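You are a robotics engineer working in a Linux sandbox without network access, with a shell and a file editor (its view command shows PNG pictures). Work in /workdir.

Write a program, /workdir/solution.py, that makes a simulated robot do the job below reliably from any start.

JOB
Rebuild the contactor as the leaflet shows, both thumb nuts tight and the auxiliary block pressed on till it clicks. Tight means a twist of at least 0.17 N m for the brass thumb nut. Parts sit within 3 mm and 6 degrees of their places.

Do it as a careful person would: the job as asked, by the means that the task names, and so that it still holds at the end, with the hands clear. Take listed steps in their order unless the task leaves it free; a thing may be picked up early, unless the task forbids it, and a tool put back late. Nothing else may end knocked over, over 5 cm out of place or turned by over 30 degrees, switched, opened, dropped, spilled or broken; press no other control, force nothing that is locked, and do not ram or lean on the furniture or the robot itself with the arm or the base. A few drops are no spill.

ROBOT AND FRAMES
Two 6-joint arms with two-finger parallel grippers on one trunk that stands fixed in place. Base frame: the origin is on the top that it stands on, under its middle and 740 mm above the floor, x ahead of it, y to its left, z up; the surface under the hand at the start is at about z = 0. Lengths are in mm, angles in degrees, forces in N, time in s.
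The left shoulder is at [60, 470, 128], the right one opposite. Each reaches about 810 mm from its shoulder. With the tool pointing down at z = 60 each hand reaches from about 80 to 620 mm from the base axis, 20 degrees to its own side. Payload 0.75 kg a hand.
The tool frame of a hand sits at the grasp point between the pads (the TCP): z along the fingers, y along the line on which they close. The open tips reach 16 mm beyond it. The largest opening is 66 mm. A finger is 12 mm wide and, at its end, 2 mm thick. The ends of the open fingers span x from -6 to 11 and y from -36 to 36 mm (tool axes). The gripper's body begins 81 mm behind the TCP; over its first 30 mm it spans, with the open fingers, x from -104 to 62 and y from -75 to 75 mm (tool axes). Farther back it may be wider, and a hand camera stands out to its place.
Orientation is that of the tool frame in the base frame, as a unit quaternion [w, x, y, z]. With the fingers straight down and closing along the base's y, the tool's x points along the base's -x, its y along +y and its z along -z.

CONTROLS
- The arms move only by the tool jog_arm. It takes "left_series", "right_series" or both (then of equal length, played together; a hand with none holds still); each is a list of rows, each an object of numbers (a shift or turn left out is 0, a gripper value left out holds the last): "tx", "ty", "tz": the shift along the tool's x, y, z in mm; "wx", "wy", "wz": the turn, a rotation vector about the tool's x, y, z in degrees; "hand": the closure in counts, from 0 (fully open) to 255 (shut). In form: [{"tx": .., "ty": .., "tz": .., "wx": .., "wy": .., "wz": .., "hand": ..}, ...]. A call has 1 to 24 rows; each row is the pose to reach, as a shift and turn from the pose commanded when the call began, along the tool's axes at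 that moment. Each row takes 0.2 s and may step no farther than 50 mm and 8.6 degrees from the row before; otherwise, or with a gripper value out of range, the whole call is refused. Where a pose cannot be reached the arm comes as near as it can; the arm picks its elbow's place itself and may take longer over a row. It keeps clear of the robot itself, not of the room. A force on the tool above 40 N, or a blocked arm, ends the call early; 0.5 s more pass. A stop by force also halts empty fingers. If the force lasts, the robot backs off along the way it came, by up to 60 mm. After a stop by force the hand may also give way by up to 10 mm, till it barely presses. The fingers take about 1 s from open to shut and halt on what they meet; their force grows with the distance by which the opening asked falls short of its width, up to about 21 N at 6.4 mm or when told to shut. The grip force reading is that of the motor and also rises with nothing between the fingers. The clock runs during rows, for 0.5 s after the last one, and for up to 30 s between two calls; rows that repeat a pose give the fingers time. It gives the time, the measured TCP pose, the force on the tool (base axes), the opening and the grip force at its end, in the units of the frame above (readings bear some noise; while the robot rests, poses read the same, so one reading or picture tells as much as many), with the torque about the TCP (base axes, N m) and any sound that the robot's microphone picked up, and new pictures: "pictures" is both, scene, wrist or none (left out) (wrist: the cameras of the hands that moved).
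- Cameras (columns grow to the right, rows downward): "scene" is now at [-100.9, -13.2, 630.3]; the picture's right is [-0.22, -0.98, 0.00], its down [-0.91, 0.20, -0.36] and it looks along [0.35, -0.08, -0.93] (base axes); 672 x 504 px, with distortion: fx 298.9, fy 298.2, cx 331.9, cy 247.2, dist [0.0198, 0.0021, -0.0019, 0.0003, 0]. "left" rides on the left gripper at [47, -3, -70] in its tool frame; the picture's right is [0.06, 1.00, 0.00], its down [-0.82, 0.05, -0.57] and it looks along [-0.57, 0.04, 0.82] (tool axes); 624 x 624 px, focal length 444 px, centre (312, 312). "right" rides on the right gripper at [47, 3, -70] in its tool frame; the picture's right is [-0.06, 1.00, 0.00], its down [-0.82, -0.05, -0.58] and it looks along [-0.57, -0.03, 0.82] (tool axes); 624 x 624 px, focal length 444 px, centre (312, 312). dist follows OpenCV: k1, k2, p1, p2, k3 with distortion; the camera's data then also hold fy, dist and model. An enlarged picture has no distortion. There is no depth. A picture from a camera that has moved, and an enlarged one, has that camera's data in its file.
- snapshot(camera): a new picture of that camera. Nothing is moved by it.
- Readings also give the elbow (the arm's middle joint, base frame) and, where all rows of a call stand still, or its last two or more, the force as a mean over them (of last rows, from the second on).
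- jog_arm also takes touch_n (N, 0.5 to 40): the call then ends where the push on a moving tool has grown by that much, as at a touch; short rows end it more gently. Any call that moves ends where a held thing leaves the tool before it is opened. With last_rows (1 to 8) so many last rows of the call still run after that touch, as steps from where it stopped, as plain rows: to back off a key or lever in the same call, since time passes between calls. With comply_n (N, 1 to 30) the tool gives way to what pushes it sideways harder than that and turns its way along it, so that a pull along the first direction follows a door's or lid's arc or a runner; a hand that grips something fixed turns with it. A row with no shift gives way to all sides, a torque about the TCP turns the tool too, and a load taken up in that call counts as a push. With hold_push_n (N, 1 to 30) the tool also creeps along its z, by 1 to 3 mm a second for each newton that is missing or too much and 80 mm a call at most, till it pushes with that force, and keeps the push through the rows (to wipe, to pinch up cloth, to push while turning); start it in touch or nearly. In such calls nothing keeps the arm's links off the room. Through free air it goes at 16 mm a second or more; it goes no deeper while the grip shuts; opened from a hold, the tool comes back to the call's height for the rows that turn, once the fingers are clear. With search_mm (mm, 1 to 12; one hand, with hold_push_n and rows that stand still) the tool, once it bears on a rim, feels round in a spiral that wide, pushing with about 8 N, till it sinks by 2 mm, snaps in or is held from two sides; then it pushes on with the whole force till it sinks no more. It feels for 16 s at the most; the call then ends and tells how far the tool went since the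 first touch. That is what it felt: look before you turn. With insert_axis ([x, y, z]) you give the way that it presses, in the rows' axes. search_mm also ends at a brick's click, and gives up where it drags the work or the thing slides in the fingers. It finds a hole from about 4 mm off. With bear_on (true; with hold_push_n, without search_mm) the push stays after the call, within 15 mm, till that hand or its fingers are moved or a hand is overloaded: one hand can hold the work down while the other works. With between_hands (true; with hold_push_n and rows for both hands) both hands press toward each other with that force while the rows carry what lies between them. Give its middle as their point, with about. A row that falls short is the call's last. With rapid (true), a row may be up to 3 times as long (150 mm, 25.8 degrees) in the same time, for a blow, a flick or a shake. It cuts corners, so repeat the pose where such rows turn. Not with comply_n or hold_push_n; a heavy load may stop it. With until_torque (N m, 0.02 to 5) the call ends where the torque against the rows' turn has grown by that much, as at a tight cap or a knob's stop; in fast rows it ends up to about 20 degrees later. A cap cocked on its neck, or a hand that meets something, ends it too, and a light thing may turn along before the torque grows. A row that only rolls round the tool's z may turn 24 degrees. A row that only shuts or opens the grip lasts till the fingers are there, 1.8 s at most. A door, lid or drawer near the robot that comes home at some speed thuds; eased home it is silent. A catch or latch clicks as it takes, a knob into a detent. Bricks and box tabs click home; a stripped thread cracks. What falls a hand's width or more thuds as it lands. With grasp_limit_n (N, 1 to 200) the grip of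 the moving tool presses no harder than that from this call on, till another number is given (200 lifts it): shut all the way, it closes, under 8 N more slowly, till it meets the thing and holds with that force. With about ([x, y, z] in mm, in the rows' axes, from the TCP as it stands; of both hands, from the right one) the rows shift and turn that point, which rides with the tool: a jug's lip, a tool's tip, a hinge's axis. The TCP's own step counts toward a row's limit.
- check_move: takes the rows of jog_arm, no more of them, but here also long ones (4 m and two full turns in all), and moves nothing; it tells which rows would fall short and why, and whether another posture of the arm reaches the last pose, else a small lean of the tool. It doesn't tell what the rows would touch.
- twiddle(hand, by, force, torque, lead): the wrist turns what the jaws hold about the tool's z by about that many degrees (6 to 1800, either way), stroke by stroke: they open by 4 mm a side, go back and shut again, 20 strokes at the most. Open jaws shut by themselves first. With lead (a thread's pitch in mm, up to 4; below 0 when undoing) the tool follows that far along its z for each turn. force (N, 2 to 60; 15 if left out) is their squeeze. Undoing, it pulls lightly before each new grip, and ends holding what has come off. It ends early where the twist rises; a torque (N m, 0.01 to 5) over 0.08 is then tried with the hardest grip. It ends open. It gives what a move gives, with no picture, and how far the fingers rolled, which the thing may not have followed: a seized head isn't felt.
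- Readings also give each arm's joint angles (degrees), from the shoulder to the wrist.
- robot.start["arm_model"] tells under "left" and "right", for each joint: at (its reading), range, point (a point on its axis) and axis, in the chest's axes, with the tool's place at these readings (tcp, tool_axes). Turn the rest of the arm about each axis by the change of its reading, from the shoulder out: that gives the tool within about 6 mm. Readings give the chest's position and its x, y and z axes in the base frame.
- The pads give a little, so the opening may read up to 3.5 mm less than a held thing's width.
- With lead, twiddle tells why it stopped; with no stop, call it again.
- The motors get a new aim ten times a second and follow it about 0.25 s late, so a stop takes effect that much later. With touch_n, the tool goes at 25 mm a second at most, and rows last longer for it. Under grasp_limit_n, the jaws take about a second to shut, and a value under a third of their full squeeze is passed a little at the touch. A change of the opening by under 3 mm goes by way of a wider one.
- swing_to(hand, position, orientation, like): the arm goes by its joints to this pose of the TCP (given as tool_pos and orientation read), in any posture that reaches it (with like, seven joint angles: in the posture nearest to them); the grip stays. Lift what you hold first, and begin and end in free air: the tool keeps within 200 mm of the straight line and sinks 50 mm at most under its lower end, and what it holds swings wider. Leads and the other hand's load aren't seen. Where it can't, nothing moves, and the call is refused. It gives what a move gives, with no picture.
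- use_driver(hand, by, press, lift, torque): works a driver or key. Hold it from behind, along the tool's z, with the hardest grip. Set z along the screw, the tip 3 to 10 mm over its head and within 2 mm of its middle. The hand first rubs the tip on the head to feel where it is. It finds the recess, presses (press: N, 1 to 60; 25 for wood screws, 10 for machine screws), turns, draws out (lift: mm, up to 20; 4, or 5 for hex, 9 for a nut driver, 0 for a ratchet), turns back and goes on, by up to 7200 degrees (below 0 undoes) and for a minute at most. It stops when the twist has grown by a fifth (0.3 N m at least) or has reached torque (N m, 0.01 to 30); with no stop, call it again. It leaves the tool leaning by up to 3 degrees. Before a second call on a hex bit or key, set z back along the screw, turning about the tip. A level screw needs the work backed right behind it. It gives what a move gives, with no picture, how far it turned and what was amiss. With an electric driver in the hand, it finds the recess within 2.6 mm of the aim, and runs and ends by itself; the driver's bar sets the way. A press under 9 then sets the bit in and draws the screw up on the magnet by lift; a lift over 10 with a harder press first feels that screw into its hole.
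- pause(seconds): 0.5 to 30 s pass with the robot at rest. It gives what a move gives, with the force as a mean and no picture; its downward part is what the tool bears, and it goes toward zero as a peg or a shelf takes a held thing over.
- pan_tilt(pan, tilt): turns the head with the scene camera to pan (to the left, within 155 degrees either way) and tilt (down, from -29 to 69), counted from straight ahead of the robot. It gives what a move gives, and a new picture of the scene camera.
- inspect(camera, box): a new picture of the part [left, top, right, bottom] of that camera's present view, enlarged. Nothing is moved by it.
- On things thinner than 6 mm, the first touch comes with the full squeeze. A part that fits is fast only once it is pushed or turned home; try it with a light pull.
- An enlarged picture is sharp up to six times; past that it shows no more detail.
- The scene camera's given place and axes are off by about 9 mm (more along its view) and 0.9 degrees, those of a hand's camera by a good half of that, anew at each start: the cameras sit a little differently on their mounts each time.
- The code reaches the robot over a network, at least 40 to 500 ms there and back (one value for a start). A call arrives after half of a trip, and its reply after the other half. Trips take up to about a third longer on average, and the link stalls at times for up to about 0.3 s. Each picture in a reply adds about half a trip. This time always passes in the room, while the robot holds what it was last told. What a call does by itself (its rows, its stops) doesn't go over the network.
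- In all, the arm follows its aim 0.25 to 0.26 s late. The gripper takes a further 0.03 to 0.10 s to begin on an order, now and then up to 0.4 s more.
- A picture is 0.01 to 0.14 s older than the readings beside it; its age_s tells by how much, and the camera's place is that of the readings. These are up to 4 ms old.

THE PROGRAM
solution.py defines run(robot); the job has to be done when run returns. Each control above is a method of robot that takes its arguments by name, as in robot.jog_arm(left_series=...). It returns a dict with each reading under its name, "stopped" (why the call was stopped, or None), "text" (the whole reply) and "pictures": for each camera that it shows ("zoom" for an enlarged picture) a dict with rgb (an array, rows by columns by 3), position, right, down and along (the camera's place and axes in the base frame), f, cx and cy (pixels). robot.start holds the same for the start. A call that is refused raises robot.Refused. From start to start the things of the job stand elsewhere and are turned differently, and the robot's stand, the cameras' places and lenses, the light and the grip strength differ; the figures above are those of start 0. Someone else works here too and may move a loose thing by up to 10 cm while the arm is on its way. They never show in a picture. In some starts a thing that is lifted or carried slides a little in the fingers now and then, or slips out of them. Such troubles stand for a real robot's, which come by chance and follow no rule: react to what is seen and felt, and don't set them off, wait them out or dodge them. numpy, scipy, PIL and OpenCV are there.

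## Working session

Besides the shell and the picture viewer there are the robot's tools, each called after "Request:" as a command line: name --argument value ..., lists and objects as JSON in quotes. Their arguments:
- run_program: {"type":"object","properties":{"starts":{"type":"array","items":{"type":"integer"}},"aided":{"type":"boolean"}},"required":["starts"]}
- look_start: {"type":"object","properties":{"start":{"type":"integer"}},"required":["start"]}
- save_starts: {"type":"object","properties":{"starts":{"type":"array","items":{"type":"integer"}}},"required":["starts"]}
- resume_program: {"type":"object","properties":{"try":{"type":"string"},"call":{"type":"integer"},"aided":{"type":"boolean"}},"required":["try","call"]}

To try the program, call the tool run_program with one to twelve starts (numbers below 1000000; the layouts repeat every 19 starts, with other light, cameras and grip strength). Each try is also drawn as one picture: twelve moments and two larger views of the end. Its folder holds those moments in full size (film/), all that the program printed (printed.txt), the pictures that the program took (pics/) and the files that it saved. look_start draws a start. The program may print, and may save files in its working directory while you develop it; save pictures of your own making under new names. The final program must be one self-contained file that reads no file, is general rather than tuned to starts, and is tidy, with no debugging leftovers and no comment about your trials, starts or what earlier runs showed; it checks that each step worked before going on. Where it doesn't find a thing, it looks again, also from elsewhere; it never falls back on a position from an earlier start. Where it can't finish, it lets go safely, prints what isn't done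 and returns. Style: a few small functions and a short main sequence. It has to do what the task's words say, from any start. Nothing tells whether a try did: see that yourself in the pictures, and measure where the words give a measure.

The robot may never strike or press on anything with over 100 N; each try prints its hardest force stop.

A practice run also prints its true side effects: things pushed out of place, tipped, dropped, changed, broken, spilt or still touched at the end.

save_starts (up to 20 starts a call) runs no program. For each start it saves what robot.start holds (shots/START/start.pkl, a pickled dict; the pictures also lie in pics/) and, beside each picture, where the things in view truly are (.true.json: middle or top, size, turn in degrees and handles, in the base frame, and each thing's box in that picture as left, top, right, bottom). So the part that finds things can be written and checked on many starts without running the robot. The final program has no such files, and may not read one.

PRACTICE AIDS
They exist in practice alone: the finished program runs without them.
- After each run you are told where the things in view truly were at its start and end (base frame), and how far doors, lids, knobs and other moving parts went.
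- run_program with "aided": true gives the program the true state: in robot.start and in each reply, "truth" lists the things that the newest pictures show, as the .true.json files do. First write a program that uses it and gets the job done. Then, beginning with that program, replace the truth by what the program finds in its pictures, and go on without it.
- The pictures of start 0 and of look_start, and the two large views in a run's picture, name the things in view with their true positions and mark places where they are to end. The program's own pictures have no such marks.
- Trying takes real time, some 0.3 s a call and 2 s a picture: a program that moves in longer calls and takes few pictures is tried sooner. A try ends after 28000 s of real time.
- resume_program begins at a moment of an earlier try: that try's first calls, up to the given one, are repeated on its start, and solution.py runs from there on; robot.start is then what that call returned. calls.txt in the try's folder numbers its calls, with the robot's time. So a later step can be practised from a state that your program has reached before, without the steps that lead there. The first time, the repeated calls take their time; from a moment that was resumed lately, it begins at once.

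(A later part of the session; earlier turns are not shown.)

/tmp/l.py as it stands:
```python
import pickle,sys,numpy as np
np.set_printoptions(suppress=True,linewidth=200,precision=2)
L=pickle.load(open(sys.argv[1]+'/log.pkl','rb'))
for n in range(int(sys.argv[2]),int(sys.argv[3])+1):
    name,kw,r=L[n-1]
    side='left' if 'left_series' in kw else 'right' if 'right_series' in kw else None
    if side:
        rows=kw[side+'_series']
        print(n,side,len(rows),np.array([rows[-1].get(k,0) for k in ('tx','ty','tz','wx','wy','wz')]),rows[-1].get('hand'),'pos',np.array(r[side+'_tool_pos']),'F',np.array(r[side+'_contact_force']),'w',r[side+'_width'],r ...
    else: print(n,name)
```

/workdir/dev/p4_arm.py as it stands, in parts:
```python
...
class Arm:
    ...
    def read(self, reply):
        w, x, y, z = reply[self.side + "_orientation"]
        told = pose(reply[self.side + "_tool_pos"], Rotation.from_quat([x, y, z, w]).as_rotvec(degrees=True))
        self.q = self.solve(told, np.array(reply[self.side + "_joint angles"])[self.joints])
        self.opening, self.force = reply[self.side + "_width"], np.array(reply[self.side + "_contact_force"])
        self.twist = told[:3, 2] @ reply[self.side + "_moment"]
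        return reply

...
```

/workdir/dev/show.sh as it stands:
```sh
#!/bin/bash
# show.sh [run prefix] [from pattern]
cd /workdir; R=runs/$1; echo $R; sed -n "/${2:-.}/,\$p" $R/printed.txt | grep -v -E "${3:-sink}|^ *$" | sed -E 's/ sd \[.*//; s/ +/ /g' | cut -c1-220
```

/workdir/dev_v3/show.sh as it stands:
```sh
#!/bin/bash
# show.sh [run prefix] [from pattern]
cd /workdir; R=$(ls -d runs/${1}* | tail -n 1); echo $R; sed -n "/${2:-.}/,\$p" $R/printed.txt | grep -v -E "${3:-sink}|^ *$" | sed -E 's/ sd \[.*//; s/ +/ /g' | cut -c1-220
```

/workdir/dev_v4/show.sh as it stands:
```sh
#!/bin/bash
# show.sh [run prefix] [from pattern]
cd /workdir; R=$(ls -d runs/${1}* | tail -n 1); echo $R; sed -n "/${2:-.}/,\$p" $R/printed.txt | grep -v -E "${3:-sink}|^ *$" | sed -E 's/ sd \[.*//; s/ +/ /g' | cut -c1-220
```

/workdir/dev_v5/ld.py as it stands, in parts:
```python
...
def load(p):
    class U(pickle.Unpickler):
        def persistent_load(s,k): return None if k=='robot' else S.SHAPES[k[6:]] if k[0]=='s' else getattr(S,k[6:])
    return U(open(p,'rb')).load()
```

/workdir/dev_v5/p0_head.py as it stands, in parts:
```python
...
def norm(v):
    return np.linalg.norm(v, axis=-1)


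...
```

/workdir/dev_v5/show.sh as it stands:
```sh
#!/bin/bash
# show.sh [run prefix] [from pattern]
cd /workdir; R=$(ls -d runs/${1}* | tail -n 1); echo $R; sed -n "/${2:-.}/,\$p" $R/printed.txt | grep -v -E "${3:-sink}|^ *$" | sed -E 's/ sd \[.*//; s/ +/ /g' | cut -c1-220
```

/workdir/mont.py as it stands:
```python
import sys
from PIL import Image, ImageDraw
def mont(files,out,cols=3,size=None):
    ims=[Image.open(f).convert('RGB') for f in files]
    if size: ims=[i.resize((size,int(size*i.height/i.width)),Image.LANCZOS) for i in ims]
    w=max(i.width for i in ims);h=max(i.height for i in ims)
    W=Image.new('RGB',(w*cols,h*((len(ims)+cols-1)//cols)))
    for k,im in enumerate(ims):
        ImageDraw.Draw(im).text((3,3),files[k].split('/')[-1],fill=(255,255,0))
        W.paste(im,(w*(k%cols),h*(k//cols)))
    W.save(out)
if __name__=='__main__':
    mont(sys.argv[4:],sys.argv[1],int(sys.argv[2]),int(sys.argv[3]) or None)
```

```bash
cd /workdir; cat dev/p3_vision.py
```

```text
# ---------------------------------------------------------------- fitting shapes to pictures


class View:
    """A picture. Its bodies are pairs of a shape and its pose in the camera's frame."""

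    def __init__(self, picture):
        self.rgb = np.asarray(picture["rgb"])
        self.f = float(picture["f"])
        self.centre = np.array([picture["cx"], picture["cy"]]) - 0.5
        self.lens = np.vstack([np.c_[self.f * np.eye(2), self.centre], (0, 0, 1)])
        self.size = np.array(self.rgb.shape[1::-1])
        self.lab = cv2.GaussianBlur(lab(self.rgb), (0, 0), 0.7)
        self.slope_maps, self.hidden = {}, []
        self.told = np.eye(4)
        u, _, vt = np.linalg.svd(np.c_[picture["right"], picture["down"], picture["along"]])
        self.told[:3, :3], self.told[:3, 3] = u @ vt, picture["position"]

    def pixels(self, points):
        return self.centre + self.f * points[..., :2] / np.maximum(points[..., 2:], 1)

    def rays(self, pixels):
        return np.c_[(pixels - self.centre) / self.f, np.ones(len(pixels))]

    def inside(self, pixels, margin=3):
        return ((pixels > margin) & (pixels < self.size - 1 - margin)).all(-1)

    def cast(self, pixels, bodies):
        """Depth, paint and face normal of what the bodies show at these pixels."""
        rays = self.rays(pixels)
        depth, paint, normal = np.full(len(rays), 1e6), np.zeros(len(rays), int), np.zeros((len(rays), 3))
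        for shape, T in bodies:
            corners = carry(T, shape.corners)
            spots, firsts = self.pixels(corners), [span[0] for span in shape.spans]
            lows, highs = np.minimum.reduceat(spots, firsts), np.maximum.reduceat(spots, firsts)
            near = np.flatnonzero(((pixels >= lows.min(0)) & (pixels <= highs.max(0))).all(1))
            if not len(near) or corners[:, 2].max() < 1:
                continue
            normals = shape.planes[:, :3] @ T[:3, :3].T
            offsets = shape.planes[:, 3] + normals @ T[:3, 3]
            x, y = pixels[near].T
            for (_, a, b), low, high in zip(shape.spans, lows, highs):
                k = near[(x >= low[0]) & (x <= high[0]) & (y >= low[1]) & (y <= high[1])]
                if len(k):
                    slope = rays[k] @ normals[a:b].T + 1e-12
                    t = offsets[a:b] / slope
                    entry = np.where(slope < 0, t, -1e9)
                    t_in, face = entry.max(1), a + entry.argmax(1)
                    hit = (t_in <= np.where(slope > 0, t, 1e9).min(1)) & (t_in > 1) & (t_in < depth[k] + 1e-3)
                    k, face = k[hit], face[hit]
                    depth[k], paint[k], normal[k] = t_in[hit], shape.paints[face], normals[face]
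        return depth, paint, normal

    def colours(self, pixels):
        flat = pixels.reshape(len(pixels), -1, 2).astype(np.float32)
        out = cv2.remap(self.lab, flat, None, cv2.INTER_LINEAR, borderMode=cv2.BORDER_REPLICATE)
        return out.reshape(pixels.shape[:-1] + (3,))

    def slopes(self, shrink, pad):
        """Colour slopes (3 along x, 3 along y) of the shrunk picture, levelled to a length under 1."""
        if shrink not in self.slope_maps:
            small = cv2.GaussianBlur(self.lab, (0, 0), 0.6 * shrink)[::shrink, ::shrink]
            g = np.dstack([cv2.Sobel(small, cv2.CV_32F, 1 - k, k, scale=0.25) for k in (0, 1)])
            self.slope_maps[shrink] = g / np.sqrt((g * g).sum(-1, keepdims=True) + 60)
        return np.pad(self.slope_maps[shrink], ((pad, pad), (pad, pad), (0, 0)))


class Outline:
    """Points on the edges of some bodies that should show in a view, and the colour step at each.

    The bodies are given in a frame of their own, which lies at T in the camera's frame."""

    def __init__(self, view, bodies, T, others=(), step=5.0):
        found = [self.edge_points(view, shape, at, T, step) for shape, at in bodies]
        self.points, self.tangents = (np.vstack([part[k] for part in found]) for k in (0, 1))
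        self.source = np.vstack([np.c_[np.full(len(part[2]), k), part[2]] for k, part in enumerate(found)])
        spots, across, points = self.project(view, T)
        probes = np.vstack([spots, spots - 1.5 * across, spots + 1.5 * across])
        depth, paint, normal = view.cast(probes, [(s, T @ at) for s, at in bodies] + list(others))
        depth, paint, normal = depth.reshape(3, -1), paint.reshape(3, -1), normal.reshape(3, -1, 3)
        z = points[:, 2]
        change = PAINT_LAB[paint[2]] - PAINT_LAB[paint[1]]
        crease = (normal[1] * normal[2]).sum(1) < 0.7
        keep = (depth[0] > z - 0.4) & (depth[1:].min(0) > z * 0.97) & ((paint[1] != paint[2]) | crease)
        keep &= ~np.isin(paint[1:], DARK).all(0) & (paint != PAINT_NO["veil"]).all(0)
        signed = (paint[1:].min(0) > 0) & (norm(change) > 22)
        self.change = (unit(change) * signed[:, None])[keep]
        self.weight = np.where(paint[1] == paint[2], 0.5, 1.0)[keep]
        self.points, self.tangents, self.source = self.points[keep], self.tangents[keep], self.source[keep]

    @staticmethod
    def edge_points(view, shape, at, T, step):
        eye = inv(T @ at)[:3, 3]
        facing = (shape.planes[:, :3] @ eye > shape.planes[:, 3])[shape.edges[:, 2:]].sum(1)
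        edges = shape.edges[(facing == 1) | ((facing == 2) & shape.sharp)]
        a, b = (carry(at, shape.corners[edges[:, k]]) for k in (0, 1))
        ends = carry(T, a), carry(T, b)
        length = np.minimum(norm(view.pixels(ends[0]) - view.pixels(ends[1])), 1500) + 1e-6
        length[(ends[0][:, 2] < 5) | (ends[1][:, 2] < 5)] = 1e-6
        total = np.cumsum(length)
        along = np.arange(step / 2, total[-1], step)
        k = np.searchsorted(total, along)
        t = 1 - (total[k] - along) / length[k]
        points = a[k] + t[:, None] * (b - a)[k]
        keep = view.inside(view.pixels(carry(T, points)))
        return points[keep], unit(b - a)[k][keep], np.c_[edges[k, :2], t][keep]

    def project(self, view, T):
        points = carry(T, self.points)
        spots = view.pixels(points)
        along = unit(view.pixels(carry(T, self.points + 0.1 * self.tangents)) - spots)
        return spots, along[:, ::-1] * (1, -1), points

    def strength(self, steps):
        """How well colour steps (points, samples, 3) agree with the steps expected."""
        size = norm(steps)
        ahead = np.maximum((steps * self.change[:, None]).sum(-1), 0)
        return np.where(self.change.any(1)[:, None], np.maximum(ahead, 0.25 * size), size)

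    def match(self, view, T, reach):
        """The place of the best edge across each point, within reach pixels, and its weight."""
        spots, across, _ = self.project(view, T)
        offsets = np.arange(-reach - 1.5, reach + 1.6, 0.5)
        line = spots[:, None] + offsets[:, None] * across[:, None]
        side = (across[:, ::-1] * (1, -1))[:, None]
        profile = sum(view.colours(line + k * side) for k in (-1.5, 0, 1.5)) / 3
        score = self.strength(profile[:, 4:] - profile[:, :-4])
        left, mid, right, offsets = score[:, :-2], score[:, 1:-1], score[:, 2:], offsets[3:-3]
        merit = np.where((mid >= left) & (mid > right), np.sqrt(mid), 0) * np.exp(-0.7 * (offsets / reach) ** 2)
        rows, best = np.arange(len(spots)), merit.argmax(1)
        l, m, r = left[rows, best], mid[rows, best], right[rows, best]
        offset = offsets[best] + np.clip(0.25 * (r - l) / np.maximum(2 * m - l - r, 1e-6), -0.25, 0.25)
        weight = np.clip((m - 2) / 8, 0, 1) * (merit[rows, best] > 0) * view.inside(spots) * self.weight
        return spots + offset[:, None] * across, across, weight

    def slide(self, view, T, reach, shrink, count=2):
        """The best few shifts of the whole outline in the picture, as (score, shift)."""
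        spots, across, _ = self.project(view, T)
        k = np.flatnonzero(view.inside(spots))
        k = k[::len(k) // 300 + 1]
        if len(k) < 8:
            return []
        pad = int(reach / shrink) + 1
        cells = np.lib.stride_tricks.sliding_window_view(view.slopes(shrink, pad + 1), (2 * pad + 1,) * 2, (0, 1))
        x, y = np.round(spots[k] / shrink).astype(int).T + 1
        cells, across = cells[y, x].reshape(len(k), 2, 3, -1), across[k].astype(np.float32)
        steps = cells[:, 0] * across[:, :1, None] + cells[:, 1] * across[:, 1:, None]
        power = (steps * steps).sum(1)
        ahead = np.maximum(np.einsum("nc,ncs->ns", self.change[k].astype(np.float32), steps), 0)
        agree = np.where(self.change[k].any(1)[:, None], 1.3 * ahead * np.sqrt(power), power - 0.25)
        score = (self.weight[k] @ agree / self.weight[k].sum()).reshape(2 * pad + 1, -1)
        y, x = np.nonzero(score >= cv2.dilate(score, np.ones((5, 5))))
        return [(score[y[i], x[i]], (np.array([x[i], y[i]]) - pad) * shrink) for i in np.argsort(-score[y, x])[:count]]

    def quality(self, view, T):
        """The share of the outline that lies on an edge in the picture."""
        if len(self.points) < 8:
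            return 0.0
        found, _, weight = self.match(view, T, 2.5)
        miss = norm(found - self.project(view, T)[0])
        return float((weight * np.exp(-(miss / 1.2) ** 2)).sum() / self.weight.sum())


def spread(sigma):
    return np.diag(np.square(sigma)).astype(float) if np.ndim(sigma) == 1 else sigma


def image_motion(view, T, points, across):
    """How far the points move across the picture for each mm and degree that their frame moves."""
    seen = carry(T, points)
    pull = np.c_[across, -(across * seen[:, :2]).sum(1) / seen[:, 2]] * view.f / seen[:, 2:] @ T[:3, :3]
    return np.c_[pull, np.radians(np.cross(points, pull))]


def refine(view, outline, T, prior, sigma, reaches):
    """Pulls an outline onto the picture's edges. sigma tells, along the outline's own axes, how far
    it may be from the prior pose. Gives the pose and its covariance."""
    hessian = stiffness = inv(spread(sigma))
    for reach in reaches if len(outline.points) >= 8 else ():
        found, across, weight = outline.match(view, T, reach)
        for _ in range(3):
            miss = ((found - view.pixels(carry(T, outline.points))) * across).sum(1)
            jac = image_motion(view, T, outline.points, across)
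            w = 0.5 * weight / (1 + (miss / (0.3 * reach)) ** 2) ** 2 / (0.25 * reach) ** 2
            hessian = jac.T @ (jac * w[:, None]) + stiffness
            move = np.linalg.solve(hessian, jac.T @ (w * miss) - stiffness @ six(inv(prior) @ T))
            T = T @ pose(move[:3], move[3:])
    return T, inv(hessian)


def locate(view, bodies, prior, sigma, others=(), starts=None, keep=3):
    """Finds the bodies near a prior pose in the camera's frame: (pose, covariance, quality)."""
    sigma, trials, outline = spread(sigma), [], None
    for T in [prior] if starts is None else starts:
        outline = Outline(view, bodies, T, others)
        if len(outline.points) < 8:
            continue
        middle = np.tile(outline.points.mean(0), (2, 1))
        jac = image_motion(view, T, middle, np.eye(2))
        blur = jac @ sigma @ jac.T + np.eye(2)
        reach = min(2.5 * np.sqrt(blur.diagonal().max()) + 3, 90)
        shrink = int(np.clip(round(reach / 14), 1, 4))
        for score, shift in outline.slide(view, T, reach, shrink):
            goal, moved = view.pixels(carry(T, middle[0])) + shift, T
            for _ in range(2):
                move = sigma @ jac.T @ np.linalg.solve(blur, goal - view.pixels(carry(moved, middle[0])))
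                moved = moved @ pose(move[:3], move[3:])
            trials.append((score, moved, T, shrink))
    best = (prior, sigma, 0.0)
    for _, T, start, shrink in sorted(trials, key=lambda trial: -trial[0])[:keep]:
        T, _ = refine(view, Outline(view, bodies, T, others), T, start, sigma, (2 + 2.5 * shrink, 2 + 1.5 * shrink, 3.5))
        outline = Outline(view, bodies, T, others, 3.5)
        T, cov = refine(view, outline, T, start, sigma, (3.5, 2.5, 2))
        quality = outline.quality(view, T)
        if quality > best[2]:
            best = (T, cov, quality)
    return best


def track(view, bodies, prior, sigma, others, jumps, starts=None):
    """Like locate, but it also tries some jumps, along the bodies' own axes, and takes those that fit clearly better."""
    best = locate(view, bodies, prior, sigma, others, starts)
    for _ in range(3 if jumps else 0):
        trial = locate(view, bodies, prior, sigma, others, [best[0] @ jump for jump in jumps], keep=8)
        if trial[2] < best[2] + 0.07:
            break
        best = trial
    return best
```

```bash
cd /workdir; ls runs | tail -8; dev/show.sh 032_start1 "===== armature" "sink|fit" | head -24; dev/show.sh 032_start3 "===== armature" "sink|fit" | head -30
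```

```text
031_start0
031_start18
031_start3
031_start4
032_start1
032_start18
032_start3
032_start4
runs/032_start1
 163 ===== armature 0 85
 163 lean 0
 180 grip [-0.16 -0.13 -0.9 0.06 -0.05 -0.04] [ 1.4 -0.8 2.5] 0.0
Mishap: the armature is not between the fingers.
 182 mishap TRUE armature 141 215 foot 10 tilt 0 yaw -96
 194 search base 0.79 [-0.57 0.44 0.49 0. 0. 0.06]
 194 from the head [(0.67, array([138.73, 216.76, 9.77, 84.84])), (0.41, array([140.29, 197.52, 1.18, 84.53])), (0.24, array([ 310.77, -6.85, -0.46, -175.81]))]
 197 EXAMINE armature [138.73 216.76 9.77 0. 0. 84.84] [([141.0, 215.0, 31.0], -96.0, 0)]
 197 sighted 0.65 [139.48 217.47 9.78 0. 0. 84.83]
 197 lies [(51, 0.66, (0, 0), 0), (-24, 0.33, (90, -90), 6), (-49, np.float32(0.22), (90, -90), 6)]
 197 lean 0
 211 grip [-0.01 -0.32 0.56 0.16 0.08 0.18] [-0.7 -0.7 1.8] 0.0
 215 load 12.5 [-0.67 0.37 -0.65 -0.03 -0.13 0.22]
 222 load 12.5 [-0.6 0.38 -0.68 0.31 -0.15 0.36]
 222 chi 0.66
 233 load 12.5 [-0.56 0.38 -0.74 -0.08 -0.09 0.18]
 233 chi 0.72
 256 load 12.5 [-0.62 0.49 -1. 0.22 0.28 -0.02]
 256 chi 2.75
 256 seen [-0.13 0.35 0.09 0.29 0.01 0.1 ]
 261 chi 2.44
 261 seated 0.67 [-0.03 0.36 -0.38 -0.22 0.54 0.05]
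 261 ===== deck 0 137
runs/032_start3
 209 ===== armature 0 88
 209 lean -10
 226 grip [ 0.26 -0.46 -0.89 0.17 -0.03 0.01] [ 1.5 -0.7 2.3] 0.0
Mishap: the armature is not between the fingers.
 228 mishap TRUE armature 186 232 foot 10 tilt 0 yaw -94
 240 search base 0.86 [-0.69 0.1 -3.65 0. 0. -0.03]
 240 from the head [(0.59, array([189.24, 229.2 , 0.91, 84.86])), (0.0, array([ 49.53, -159.11, 6.64, 89.56])), (0.0, array([ 50.8 , -200.25, -0.95, 89.65]))]
 243 EXAMINE armature [189.24 229.2 0.91 0. 0. 84.86] [([122.0, 225.0, 31.0], -93.0, 0)]
 244 TEXT every row is in reach
 247 EXAMINE armature [150. 300. 5. 0. 0. 0.] [([122.0, 225.0, 31.0], -93.0, 0)]
 247 sighted 0.84 [125.37 222.55 10.45 0. 0. 86.51]
 250 EXAMINE armature [125.37 222.55 10.45 0. 0. 86.51] [([122.0, 225.0, 31.0], -93.0, 0)]
 250 sighted 0.8 [124.32 222.92 10.27 0. 0. 86.6 ]
 250 lies [(84, 0.8, (0, 0), 0), (-10, 0.37, (90, -90), 3), (-47, 0.25, (90, -90), 8)]
 250 lean -5
 264 grip [ 0.36 -0.03 -0.14 -0.03 0.24 -0.07] [ 0.4 -0.5 2.4] 0.0
 268 load 12.2 [ 0.22 0.06 -0.59 -0.03 -0. 0.01]
 273 load 12.2 [ 0.23 0.05 -0.54 0.04 0.02 0.04]
 273 chi 1.37
 285 load 12.2 [ 0.26 0.05 -0.56 0.02 -0.01 0.02]
 285 chi 1.34
 301 load 12.2 [ 3.13 0.03 -1.16 -0.27 -11.6 -0. ]
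 301 chi 13.06
 301 seen [-1.88 -0.1 8.46 -0.26 12. 0.13]
 305 load 12.2 [ 3.08 -0.01 -1.12 -0.45 -11.48 -0.17]
 305 chi 3.0
Mishap: the armature has slid in the fingers.
 306 mishap TRUE armature 159 58 foot 129 tilt 0 yaw -75
 326 search base 0.86 [-2.41 0.06 -3.86 0. 0. -0.02]
```

```bash
cd /workdir; python3 /tmp/l.py runs/032_start1 172 184; python3 /tmp/l.py runs/032_start3 218 229
```

```text
172 left 1 [ 0.3  -0.33  7.68 -0.06  0.04  0.01] None pos [142.1 208.6  61.4] F [-0.1 -1.3  2. ] w 25.7 0.0 t 244.3
173 left 1 [-0.27 -0.32  5.79 -0.1  -0.02  0.08] None pos [142.1 208.6  55.3] F [ 0.1 -0.4  2.2] w 25.7 0.0 t 245.1
174 left 1 [-0.26 -0.28  4.07 -0.04  0.03  0.14] None pos [141.8 209.   51.3] F [ 0.6 -0.5  2.1] w 25.7 0.0 t 245.9
175 left 1 [-0.47 -0.06  2.94 -0.04 -0.17  0.14] None pos [142.6 208.4  48.8] F [ 0.3 -0.1  2.4] w 25.7 0.0 t 246.7
176 left 1 [-0.14 -0.54  2.22  0.07  0.02  0.1 ] None pos [142.6 208.   46. ] F [ 0.  -0.5  1.7] w 25.7 0.0 t 247.5
177 left 1 [ 0.1  -0.54  1.48  0.12  0.07  0.11] None pos [143.  207.5  44.3] F [-0.1 -0.6  1.6] w 25.7 0.1 t 248.3
178 left 1 [ 0.38 -0.83  1.47  0.13  0.06  0.12] None pos [142.3 208.5  42.7] F [ 1.4 -0.2  1.8] w 25.7 0.2 t 249.1
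179 left 1 [-0.18 -0.38  1.47  0.03 -0.03  0.07] None pos [142.5 208.2  41.8] F [ 0.4 -0.9  1.9] w 25.7 0.1 t 250.0
180 left 1 [-0.   -0.53  1.46  0.04 -0.03  0.07] None pos [141.9 208.4  40. ] F [ 1.4 -0.8  2.5] w 25.7 0.1 t 250.8
181 left 2 [0 0 0 0 0 0] 255.0 pos [141.8 208.4  39.5] F [ 1.6 -1.6  1.5] w 21.2 24.0 t 252.0
182 snapshot
183 left 2 [0 0 0 0 0 0] 134.45454545454547 pos [141.4 209.1  38.7] F [1.5 0.6 1.3] w 31.3 0.0 t 253.3
184 left 5 [ -4.57   4.14 -36.97  -0.82  -1.61  -0.32] None pos [140.5 208.6  68. ] F [-0.6  1.  -3.8] w 31.3 0.2 t 254.9
218 left 1 [ 0.3  -1.24  7.62  0.11 -0.16  0.16] None pos [195.3 240.3  61.5] F [2.  0.  2.2] w 25.4 0.0 t 333.9
219 left 1 [ 0.09 -0.95  5.47  0.11 -0.03  0.28] None pos [193.7 239.8  56.2] F [-0.3 -0.3  2.1] w 25.4 0.0 t 334.9
220 left 1 [ 0.29 -0.08  3.94  0.07 -0.08  0.25] None pos [192.8 240.2  51. ] F [-0.8  0.9  1.6] w 25.4 0.1 t 335.9
221 left 1 [-0.1   0.46  2.51 -0.13 -0.18  0.14] None pos [193.5 238.9  49.2] F [ 0.1 -0.3  1.7] w 25.4 0.1 t 336.9
222 left 1 [ 0.51 -0.12  1.9   0.03  0.05 -0.11] None pos [193.4 238.9  48.1] F [-0.1 -0.7  2.2] w 25.4 0.1 t 337.9
223 left 1 [ 0.47 -0.07  1.58  0.1   0.19 -0.11] None pos [193.1 239.4  47. ] F [ 1.  -1.1  1.4] w 25.4 0.1 t 338.9
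224 left 1 [ 0.17  0.14  1.46  0.04  0.04 -0.01] None pos [193.2 239.7  45.3] F [-0.2 -0.9  2.2] w 25.4 0.2 t 339.9
225 left 1 [-0.03  0.09  1.5   0.1  -0.02 -0.  ] None pos [193.8 239.5  43.2] F [-0.1 -0.5  2. ] w 25.4 0.1 t 340.9
226 left 1 [ 0.01 -0.32  1.49  0.11 -0.03  0.06] None pos [193.7 238.8  41.5] F [ 1.5 -0.7  2.3] w 25.4 0.1 t 341.9
227 left 2 [0 0 0 0 0 0] 255.0 pos [191.6 240.   39.7] F [-0.7  1.5  2.5] w 21.2 33.0 t 343.3
228 snapshot
229 left 2 [0 0 0 0 0 0] 134.45454545454547 pos [192.  240.3  39.6] F [1.1 0.  0.4] w 31.1 0.0 t 345.1
```

```bash
cd /workdir; awk '$1>=940 && $1<=1320' runs/032_start3/printed.txt | grep -v -E "sink|fit|chi|^ *$" | sed -E 's/ sd \[.*//; s/ +/ /g' | cut -c1-200 | head -70
```

```text
 944 nut [-46.33 0.13 101.93 0. 0. 0.02] [-0.65 -0.38 -0.01 0.19 -0.14 0.34] [ 0.19 -0.8 -0.04 -0.02 -0.15 -4.79]
 946 LONG (-51, -81, [155, 67]) -0.26
 948 nut [-46.44 0.14 102.19 0. 0. 0.02] [-1.41 -6.03 -0.67 -0.05 -0.24 0.41] [ 0.39 -0.61 -0.24 -0.4 -0.16 -4.21]
 953 nut [-46.45 0.15 102.21 0. 0. 0.02] [ 0.48 -0.47 3.63 -0.2 -0.37 -0.22] [ 0.81 -0.61 0.59 -0.24 -0.43 -4.29]
 959 nut [-46.39 0.2 102.08 0. 0. 0.02] [-0. 0.58 5.23 -0.46 -0.43 -0.08] [ 0.89 -0.94 0.42 -0.14 -0.38 -4.36]
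 964 nut [-46.42 0.18 102.04 0. 0. 0.02] [-0.33 0.82 5.28 -0.2 -0.79 -0.03] [ 0.63 -0.71 1.04 -0.09 -1. -4.68]
 979 nut [-46.4 0.16 102.09 0. 0. 0.02] [ 0.07 0.08 -2.08 -0.02 0.19 -0.16] [ 0.38 -0.26 0.03 0.12 -0.36 -4.78]
 980 STOPPED jog_arm stopped in row 4 (left hand): the torque grew by the amount asked; the commanded pose is now the measured one
 981 UNTIL 0.2 (-51, -80, [155, 65]) 0.14 4.22
 983 nut [-46.37 0.16 102.1 0. 0. 0.02] [ 0.15 -0.42 -2.16 0.05 0.24 -0.44] [-0.01 -0.01 0.02 0.11 0.05 -0.22]
 984 STOPPED jog_arm stopped in row 4 (left hand): the torque grew by the amount asked; the commanded pose is now the measured one
 985 UNTIL 0.27 (-51, -81, [155, 66]) 0.14 6.16
 987 nut [-46.41 0.18 102.15 0. 0. 0.02] [ 1.55 0.58 -2.11 -0.37 0.49 -0.67] [-0.04 0.06 -0.09 -0.08 0.02 0. ]
 989 nut [-46.48 0.2 102.25 0. 0. 0.02] [-0.54 -0.26 -0.11 -0.2 -0.26 -0.69] [-0. 0.39 0.29 0.06 -0.19 -0.45]
 991 STOPPED twiddle the twist at the wrist rose to the torque asked for
 991 TEXT fingers rolled: 5.0
 991 TEXT strokes: 2
 992 TWIDDLED (-51, -81, [155, 66]) 0.05 36.4
 996 ===== nut 46 253
 998 lean -15
 999 TEXT every row is in reach
1003 TEXT every row is in reach
1007 TEXT every row is in reach
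1014 grip [-0.04 1.4 -0.61 -0.42 0.09 0.29] [ 0.3 -0.3 1.9] 0.0
1017 TEXT every row is in reach
1019 load 22.7 [ 1.25 -0.52 -1.13 -1.2 1.08 0.49]
1026 load 22.7 [ 1.39 -0.52 -1.21 -1.13 0.76 0.44]
1050 load 22.7 [ 1.5 -0.55 -1.5 -1.37 1.06 0.33]
1050 seen [-0.22 -0.45 6.38 0.38 0.09 -0.02]
1054 load 22.7 [ 1.43 -0.54 -1.35 -1.34 0.99 0.11]
1079 load 22.7 [ 1.54 -0.55 -1.57 -1.39 1.07 0.21]
1079 seen [-1.24 0.68 3.63 0.7 0.41 -0.29]
1087 load 22.7 [ 1.34 -0.55 -1.22 -1.3 1.05 0.23]
1113 load 22.4 [ 1.31 -0.55 -1.4 -1.37 1.66 -0.11]
1113 seen [ 2.4 -0.98 6.85 0.07 0.17 0.28]
1120 load 22.4 [ 1.99 -0.48 1.86 -1.13 2.21 0.12]
1139 load 22.4 [ 1.97 -0.43 1.86 -0.9 2.23 0.65]
1139 seen [-1.99 -1.15 8.91 -0.05 -0.02 -0.82]
1147 load 22.4 [ 1.94 -0.38 1.95 -0.63 2.17 0.94]
1177 load 22.4 [ 1.96 -0.37 1.87 -0.57 2.26 1. ]
1177 seen [ 0.12 0.95 6.46 -0.13 -0.14 0.04]
1185 load 22.4 [ 1.88 -0.34 1.99 -0.45 2.46 1.34]
1220 load 22.4 [ 1.33 -0.35 1.78 -0.42 6.23 1.92]
1220 seen [ 0.12 0.16 6.08 1.35 3.22 -0.73]
1223 mishap TRUE nut 162 21 foot 102 tilt 0 yaw -132 | nut 150 113 foot 121 tilt 4 yaw 0
1244 search base 0.76 [-1.54 0.06 -3.65 0. 0. -0.37]
1244 from the head [(0.92, array([ 117.31, -183.4 , 6.28, 0.57])), (0.13, array([-20.19, 32.7 , 3.7 , 0.08])), (0.0, array([ 195.79, -300.04, 4.42, 0.69]))]
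1247 EXAMINE nut [ 117.31 -183.4 6.28 0. 0. 0.57] [([162.0, 21.0, 109.0], -132.0, 0), ([118.0, -180.0, 18.0], 2.0, 0)]
1247 sighted 0.40108338 [ 117.31 -181.46 8.11 0. 0. -2.37]
1247 lies [(37, np.float32(0.4), (0, 0), 1), (27, np.float32(0.33), (0, 180), 1), (3, np.float32(0.18), (0, -90), 5)]
1250 EXAMINE nut [ 150. -150. 5. 0. 0. 0.] [([162.0, 21.0, 109.0], -132.0, 0), ([118.0, -180.0, 18.0], 2.0, 0)]
1250 sighted 0.78 [ 117.1 -181.63 9. 0. 0. -0.76]
1253 EXAMINE nut [ 117.1 -181.63 9. 0. 0. -0.76] [([162.0, 21.0, 109.0], -132.0, 0), ([118.0, -180.0, 18.0], 2.0, 0)]
1253 sighted 0.3910036 [ 117.38 -181.3 7.77 0. 0. -0.97]
1253 lies [(38, np.float32(0.4), (0, 0), 1), (35, np.float32(0.38), (0, 180), 1), (2, np.float32(0.17), (0, -90), 9)]
1256 EXAMINE nut [ 60. -150. 5. 0. 0. 0.] [([162.0, 21.0, 109.0], -132.0, 0), ([118.0, -180.0, 18.0], 2.0, 0)]
1256 sighted 0.8 [ 117.41 -180.82 10. 0. 0. -0.02]
1259 EXAMINE nut [ 117.41 -180.82 10. 0. 0. -0.02] [([162.0, 21.0, 109.0], -132.0, 0), ([118.0, -180.0, 18.0], 2.0, 0)]
1259 sighted 0.39553243 [ 117.45 -181.11 7.46 0. 0. -2.15]
1259 lies [(37, np.float32(0.4), (0, 0), 1), (35, np.float32(0.38), (0, 180), 1), (4, np.float32(0.19), (0, -90), 10)]
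1260 TEXT every row is in reach
1263 EXAMINE nut [ 150. -300. 5. 0. 0. 0.] [([162.0, 21.0, 109.0], -132.0, 0), ([118.0, -180.0, 18.0], 2.0, 0)]
1263 sighted 0.5 [ 63.25 -286.19 5.1 0. 0. 0.38]
1264 TEXT every row is in reach
1267 EXAMINE nut [ 63.25 -286.19 5.1 0. 0. 0.38] [([162.0, 21.0, 109.0], -132.0, 0), ([118.0, -180.0, 18.0], 2.0, 0)]
1267 sighted 0.38 [ 63.14 -282.1 -1.95 0. 0. 0.96]
1267 lies [(10, 0.58, (0, 0), 2), (8, 0.57, (0, 180), 5), (-1, 0.38, (0, -90), 2)]
1268 TEXT every row is in reach
1271 EXAMINE nut [ 60. -300. 5. 0. 0. 0.] [([162.0, 21.0, 109.0], -132.0, 0), ([118.0, -180.0, 18.0], 2.0, 0)]
1271 sighted 0.85 [ 117.95 -183. 11.83 0. 0. 0.44]
```

```bash
cd /workdir; awk '$1>=1320 && $1<=1700' runs/032_start1/printed.txt | grep -v -E "sink|fit|chi|^ *$" | sed -E 's/ sd \[.*//; s/ +/ /g' | cut -c1-200 | head -70
```

```text
1328 load 22.6 [ 0.25 -0.36 -3.4 -0.67 3.37 -0.37]
1328 seen [ 2.8 2.6 6.95 1.44 -0.54 0.05]
1334 load 22.6 [ 0.13 -0.33 -3.71 -0.72 4.45 -0.29]
1361 load 22.5 [-1.36 -0.42 -3.08 -0.68 9.72 -0.07]
1361 seen [-0.42 1.06 4.68 -4.25 1.79 -0.16]
1368 load 22.5 [-1.57 -0.35 -3.14 -0.68 10.76 -0. ]
1369 mishap TRUE nut 189 42 foot 102 tilt 0 yaw 170 | nut 192 133 foot 126 tilt 2 yaw 122
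1391 search base 0.73 [-0. 0.19 1.04 0. 0. -0.01]
1391 from the head [(0.94, array([ 84.37, -204.77, 7.13, -1.12])), (0.49, array([316.79, 12.5 , 2.57, -85.72])), (0.26, array([317.14, -34.9 , 4.75, 0.11]))]
1394 EXAMINE nut [ 84.37 -204.77 7.13 0. 0. -1.12] [([189.0, 42.0, 109.0], 170.0, 0), ([81.0, -205.0, 18.0], 88.0, 0)]
1394 sighted 0.46455714 [ 82.23 -203.21 8.4 0. 0. -5.71]
1394 lies [(35, np.float32(0.47), (0, 0), 1), (25, np.float32(0.38), (0, 180), 1), (3, np.float32(0.2), (0, -90), 8)]
1394 lean -15
1406 grip [-1.28 -0.78 -0.44 0.25 -0.04 0.13] [-0.7 -0.9 0.2] 0.0
1410 load 22.9 [-0.43 -0.19 -2.91 -0.07 0.92 0.34]
1419 load 22.9 [-0.57 -0.16 -2.71 0.06 1.62 0.18]
1450 load 22.9 [-0.38 -0.19 -3. 0.08 1.73 0.37]
1450 seen [-0.94 -0.65 6.12 0.08 0.25 0.02]
1458 load 22.9 [-0.54 -0.17 -2.79 0.02 1.74 0.26]
1481 load 22.6 [-0.51 -0.2 -3. 0.07 2.42 0.44]
1481 seen [-0.45 -0.68 5.75 -0.37 -0.12 -0.28]
1489 load 22.6 [-0.72 -0.2 -2.57 0. 2.19 0.29]
1512 load 22.6 [-0.59 -0.24 -2.95 -0.14 2.65 0.23]
1512 seen [ 1.39 0.99 7.21 -0.01 0.1 0.02]
1520 load 22.6 [-0.77 -0.18 -2.64 0.01 2.52 -0.13]
1534 load 22.6 [-0.58 -0.14 -2.81 0.17 2.31 -0.4 ]
1534 seen [-2. -0.21 7.34 0.47 -0. 0.29]
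1542 load 22.6 [-0.73 -0.19 -2.63 -0.01 2.5 -0.74]
1567 load 22.6 [-0.65 -0.2 -2.98 -0.17 3.09 -0.87]
1567 seen [-0.06 -0.16 6.37 -0.65 -0.02 -0.22]
1575 load 22.6 [-0.85 -0.25 -2.65 -0.39 2.97 -0.89]
1591 load 22.6 [-0.88 -0.14 -2.64 0.07 3.77 -0.86]
1591 seen [-0.23 -1.85 4.28 -0.14 -0.66 -0.25]
1594 mishap TRUE nut 189 42 foot 102 tilt 0 yaw 170 | nut 192 134 foot 122 tilt 0 yaw 67
1616 search base 0.73 [-0.13 0.54 1.19 0. 0. 0.17]
1616 from the head [(0.89, array([ 80.65, -199.93, 7.28, 0.83])), (0.29, array([323.05, 7.33, 5.02, -0.21])), (0.25, array([317.07, -34.91, 4.94, 0.17]))]
1619 EXAMINE nut [ 80.65 -199.93 7.28 0. 0. 0.83] [([189.0, 42.0, 109.0], 170.0, 0), ([78.0, -200.0, 18.0], 75.0, 0)]
1619 sighted 0.40122038 [ 78.05 -198.47 8.92 0. 0. 2.32]
1619 lies [(35, np.float32(0.41), (0, 0), 1), (25, np.float32(0.33), (0, 180), 1), (1, np.float32(0.17), (0, -90), 7)]
1622 EXAMINE nut [ 60. -150. 5. 0. 0. 0.] [([189.0, 42.0, 109.0], 170.0, 0), ([78.0, -200.0, 18.0], 75.0, 0)]
1622 sighted 0.23063274 [ -0.67 -115.22 3.8 0. 0. -0.4 ]
1625 EXAMINE nut [ 150. -150. 5. 0. 0. 0.] [([189.0, 42.0, 109.0], 170.0, 0), ([78.0, -200.0, 18.0], 75.0, 0)]
1625 sighted 0.16484371 [303.48 -20.8 19.41 0. 0. 142.33]
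1626 TEXT every row is in reach
1629 EXAMINE nut [ 60. -300. 5. 0. 0. 0.] [([189.0, 42.0, 109.0], 170.0, 0), ([78.0, -200.0, 18.0], 75.0, 0)]
1629 sighted 0.86 [ 77.87 -198.72 10.12 0. 0. -1.18]
1632 EXAMINE nut [ 77.87 -198.72 10.12 0. 0. -1.18] [([189.0, 42.0, 109.0], 170.0, 0), ([78.0, -200.0, 18.0], 75.0, 0)]
1632 sighted 0.43364352 [ 78.38 -198.43 8.99 0. 0. -1.55]
1632 lies [(35, np.float32(0.44), (0, 0), 1), (25, np.float32(0.35), (0, 180), 1), (2, np.float32(0.16), (0, -90), 2)]
1633 TEXT every row is in reach
1636 EXAMINE nut [ 150. -300. 5. 0. 0. 0.] [([189.0, 42.0, 109.0], 170.0, 0), ([78.0, -200.0, 18.0], 75.0, 0)]
1636 sighted 0.40227777 [ 80.69 -207.61 3.61 0. 0. 132.56]
1639 EXAMINE nut [ 80.69 -207.61 3.61 0. 0. 132.56] [([189.0, 42.0, 109.0], 170.0, 0), ([78.0, -200.0, 18.0], 75.0, 0)]
1639 sighted 0.41962466 [ 78.35 -198.7 9.29 0. 0. 0.02]
1639 lies [(35, np.float32(0.43), (0, 0), 2), (25, np.float32(0.33), (0, 180), 2), (6, np.float32(0.19), (0, -90), 6)]
1642 EXAMINE nut [ 240. -150. 5. 0. 0. 0.] [([189.0, 42.0, 109.0], 170.0, 0), ([78.0, -200.0, 18.0], 75.0, 0)]
1642 sighted 0.3069895 [325.92 15.64 -6.04 0. 0. 116.51]
1642 lies [(2, np.float32(0.34), (0, -90), 5), (0, np.float32(0.33), (0, -90), 1), (0, np.float32(0.31), (0, -90), 3)]
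1645 EXAMINE nut [ 240. -300. 5. 0. 0. 0.] [([189.0, 42.0, 109.0], 170.0, 0), ([78.0, -200.0, 18.0], 75.0, 0)]
1645 sighted 0.29659435 [ 219.24 -231.29 6.18 0. 0. 35.87]
1650 EXAMINE nut [150. 0. 5. 0. 0. 0.] [([189.0, 42.0, 109.0], 170.0, 0), ([78.0, -200.0, 18.0], 75.0, 0)]
1650 sighted 0.14365108 [313.1 -44.19 12.68 0. 0. 0.06]
1654 EXAMINE nut [240. 0. 5. 0. 0. 0.] [([189.0, 42.0, 109.0], 170.0, 0), ([78.0, -200.0, 18.0], 75.0, 0)]
1654 sighted 0.28991187 [307.73 6.71 5.05 -0. -0. -96.57]
1659 EXAMINE nut [ 60. 150. 5. 0. 0. 0.] [([189.0, 42.0, 109.0], 170.0, 0), ([78.0, -200.0, 18.0], 75.0, 0)]
1659 sighted 0.22443803 [ 1.27 116.95 4.22 -0. -0. -94.94]
1663 EXAMINE nut [150. 150. 5. 0. 0. 0.] [([189.0, 42.0, 109.0], 170.0, 0), ([78.0, -200.0, 18.0], 75.0, 0)]
1663 sighted 0.37733454 [313.27 133.88 3.02 0. 0. 168.19]
1663 lies [(12, np.float32(0.68), (0, 0), 12), (7, np.float32(0.48), (0, 180), 4), (6, np.float32(0.37), (0, -90), 4)]
1663 lean 0
```

```bash
cd /workdir; python3 - <<'E'
import json,glob,numpy as np
for s in range(19):
    f=glob.glob(f'shots/{s}/**/*scene*.true.json',recursive=True)
    if not f: print(s,'none'); continue
    t=json.load(open(f[0])); t=t if isinstance(t,list) else t.get('things',t)
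    b=[x for x in t if 'base' in x['name']][0]
    def g(k): return [tuple(int(v) for v in x['centre'][:2]) for x in t if k in x['name']]
    c=np.array(b['centre'][:2]); d=46*np.array([np.cos(np.radians(b['yaw'])),np.sin(np.radians(b['yaw']))])
    n=g('nut'); sh=np.array([60,470*np.sign(n[0][1])]) if n else 0
    print(s,'base',c,b['yaw'],'nuts',n,'reach',[int(np.linalg.norm(c+k*d-sh)) for k in (-1,1)],'leaf',g('leaflet'),'blk',g('aux'))
E
python3 - <<'E'
import sys; sys.path.insert(0,'/workdir/dev')
import os; os.chdir('/workdir')
print(open('dev/tools.py').read())
E
```

```text
0 base [181. -48.] -88.0 nuts [(7, -338), (69, -340)] reach [482, 395] leaf [(395, -181)] blk [(149, -334)]
1 base [142.  -1.] -71.0 nuts [(-3, -287), (56, -307)] reach [516, 436] leaf [(372, 110)] blk [(134, -325)]
2 base [155.  38.] -117.0 nuts [(64, -269), (123, -285)] reach [561, 472] leaf [(473, 58)] blk [(203, -298)]
3 base [158.  60.] -75.0 nuts [(63, -282), (125, -285)] reach [580, 497] leaf [(461, 98)] blk [(205, -281)]
4 base [126.  -4.] 90.0 nuts [(205, 295), (144, 305)] reach [524, 433] leaf [] blk [(64, 311)]
5 base [198.  31.] -70.0 nuts [(66, -273), (128, -282)] reach [557, 482] leaf [(479, 94)] blk [(208, -286)]
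6 base [131.   0.] 84.0 nuts [(184, 309), (122, 303)] reach [519, 430] leaf [] blk [(43, 287)]
7 base [149.   7.] -78.0 nuts [(11, -287), (72, -299)] reach [528, 443] leaf [(391, -41)] blk [(152, -307)]
8 base [150.  15.] -76.0 nuts [(13, -283), (74, -290)] reach [535, 451] leaf [(471, 26)] blk [(155, -292)]
9 base [168.  44.] -80.0 nuts [(54, -237), (116, -236)] reach [568, 482] leaf [(450, 78)] blk [(196, -228)]
10 base [134. -46.] -84.0 nuts [(16, -340), (78, -343)] reach [474, 386] leaf [(427, 14)] blk [(158, -338)]
11 base [193.  61.] -85.0 nuts [(71, -284), (131, -267)] reach [591, 504] leaf [] blk [(205, -238)]
12 base [151.  51.] -116.0 nuts [(9, -267), (71, -266)] reach [573, 484] leaf [] blk [(150, -255)]
13 base [165.  46.] -78.0 nuts [(46, -253), (107, -262)] reach [569, 484] leaf [] blk [(188, -266)]
14 base [200.  38.] -98.0 nuts [(42, -258), (104, -261)] reach [572, 481] leaf [] blk [(185, -256)]
15 base [203.  46.] -107.0 nuts [(40, -274), (101, -263)] reach [581, 489] leaf [(463, -57)] blk [(178, -241)]
16 base [140.  44.] -86.0 nuts [(71, -244), (130, -265)] reach [565, 475] leaf [] blk [(207, -286)]
17 base [159.  58.] -75.0 nuts [(47, -238), (109, -237)] reach [579, 496] leaf [] blk [(189, -226)]
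18 base [164. -40.] -96.0 nuts [(11, -348), (73, -355)] reach [488, 396] leaf [(413, -122)] blk [(153, -357)]
import sys,pickle,json,time
for f in ('p0_head','p1_solid','p2_parts','p3_vision'): exec(open(f'/workdir/dev/{f}.py').read())
np.set_printoptions(suppress=True,linewidth=200,precision=2)
def draw(view,items,scale=1.0,crop=None,gamma=0.8):
    im=(255*(view.rgb/255.)**gamma).astype(np.uint8)
    o=np.zeros(2)
    if crop is not None:
        im=im[crop[1]:crop[3],crop[0]:crop[2]]; o=np.array(crop[:2])
    im=cv2.resize(im,None,fx=scale,fy=scale,interpolation=cv2.INTER_CUBIC)
    for ol,T,col in items:
        if len(ol.points)==0: continue
        s,a,_=ol.project(view,T)
        for p in (s-o+.5)*scale-.5: cv2.circle(im,(int(p[0]*16),int(p[1]*16)),12,col,-1,cv2.LINE_AA,4)
    return im
def sheet(ims,out,cols=3,labels=None):
    h=max(i.shape[0] for i in ims);w=max(i.shape[1] for i in ims)
    W=np.zeros((h*((len(ims)+cols-1)//cols),w*cols,3),np.uint8)
    for k,i in enumerate(ims):
        i=i.copy()
        if labels: cv2.putText(i,str(labels[k]),(4,16),0,.5,(255,255,0),1)
        W[h*(k//cols):h*(k//cols)+i.shape[0],w*(k%cols):w*(k%cols)+i.shape[1]]=i
    cv2.imwrite(out,W[...,::-1])
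def loadpic(path):
    p=json.load(open(path+'.json')); p['rgb']=cv2.imread(path+'.png')[...,::-1].copy(); return p
def mount(h):
    s=1 if h=='left' else -1
    T=np.eye(4); U,_,V=np.linalg.svd(np.array([[.0603*s,.9982,0],[-.8168,.0495*s,-.5748],[-.5738,.0346*s,.8183]]).T); T[:3,:3]=U@V; T[:3,3]=[47,-3*s,-70]; return T
def adj(T):
    A=np.zeros((6,6));R=T[:3,:3];p=T[:3,3]
    A[:3,:3]=A[3:,3:]=R; A[:3,3:]=np.radians(np.array([[0,-p[2],p[1]],[p[2],0,-p[0]],[-p[1],p[0],0]])@R); return A
def picmap(run):
    import glob,os
    L=pickle.load(open(run+'/log.pkl','rb'))
    ns=[k+1 for k,(n,kw,r) in enumerate(L) if kw.get('pictures')=='wrist']
    fs=sorted([f[:-4] for f in glob.glob(run+'/pics/*.png') if ('left' in f or 'right' in f) and '/000_' not in f],key=lambda f:int(os.path.basename(f).split('_')[0]))
    return dict(zip(ns,fs))
```

```bash
cd /workdir; python3 mont.py /tmp/m.png 3 620 runs/032_start3/fits/1246.jpg runs/032_start3/fits/1249.jpg runs/032_start3/fits/1050.jpg; ls runs/032_start3/fits | grep jpg | awk '$1>"1040" && $1<"1260"' | tr '\n' ' '
```

```text
1050.jpg 1054.jpg 1079.jpg 1087.jpg 1113.jpg 1120.jpg 1139.jpg 1147.jpg 1177.jpg 1185.jpg 1220.jpg 1244.jpg 1247.jpg 1250.jpg 1253.jpg 1256.jpg 1259.jpg Traceback (most recent call last):
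  File "/workdir/mont.py", line 13, in <module>
    mont(sys.argv[4:],sys.argv[1],int(sys.argv[2]),int(sys.argv[3]) or None)
    ~~~~^^^^^^^^^^^^^^^^^^^^^^^^^^^^^^^^^^^^^^^^^^^^^^^^^^^^^^^^^^^^^^^^^^^^
  File "/workdir/mont.py", line 4, in mont
    ims=[Image.open(f).convert('RGB') for f in files]
         ~~~~~~~~~~^^^
    fp = builtins.open(filename, "rb")
FileNotFoundError: [Errno 2] No such file or directory: 'runs/032_start3/fits/1246.jpg'
```

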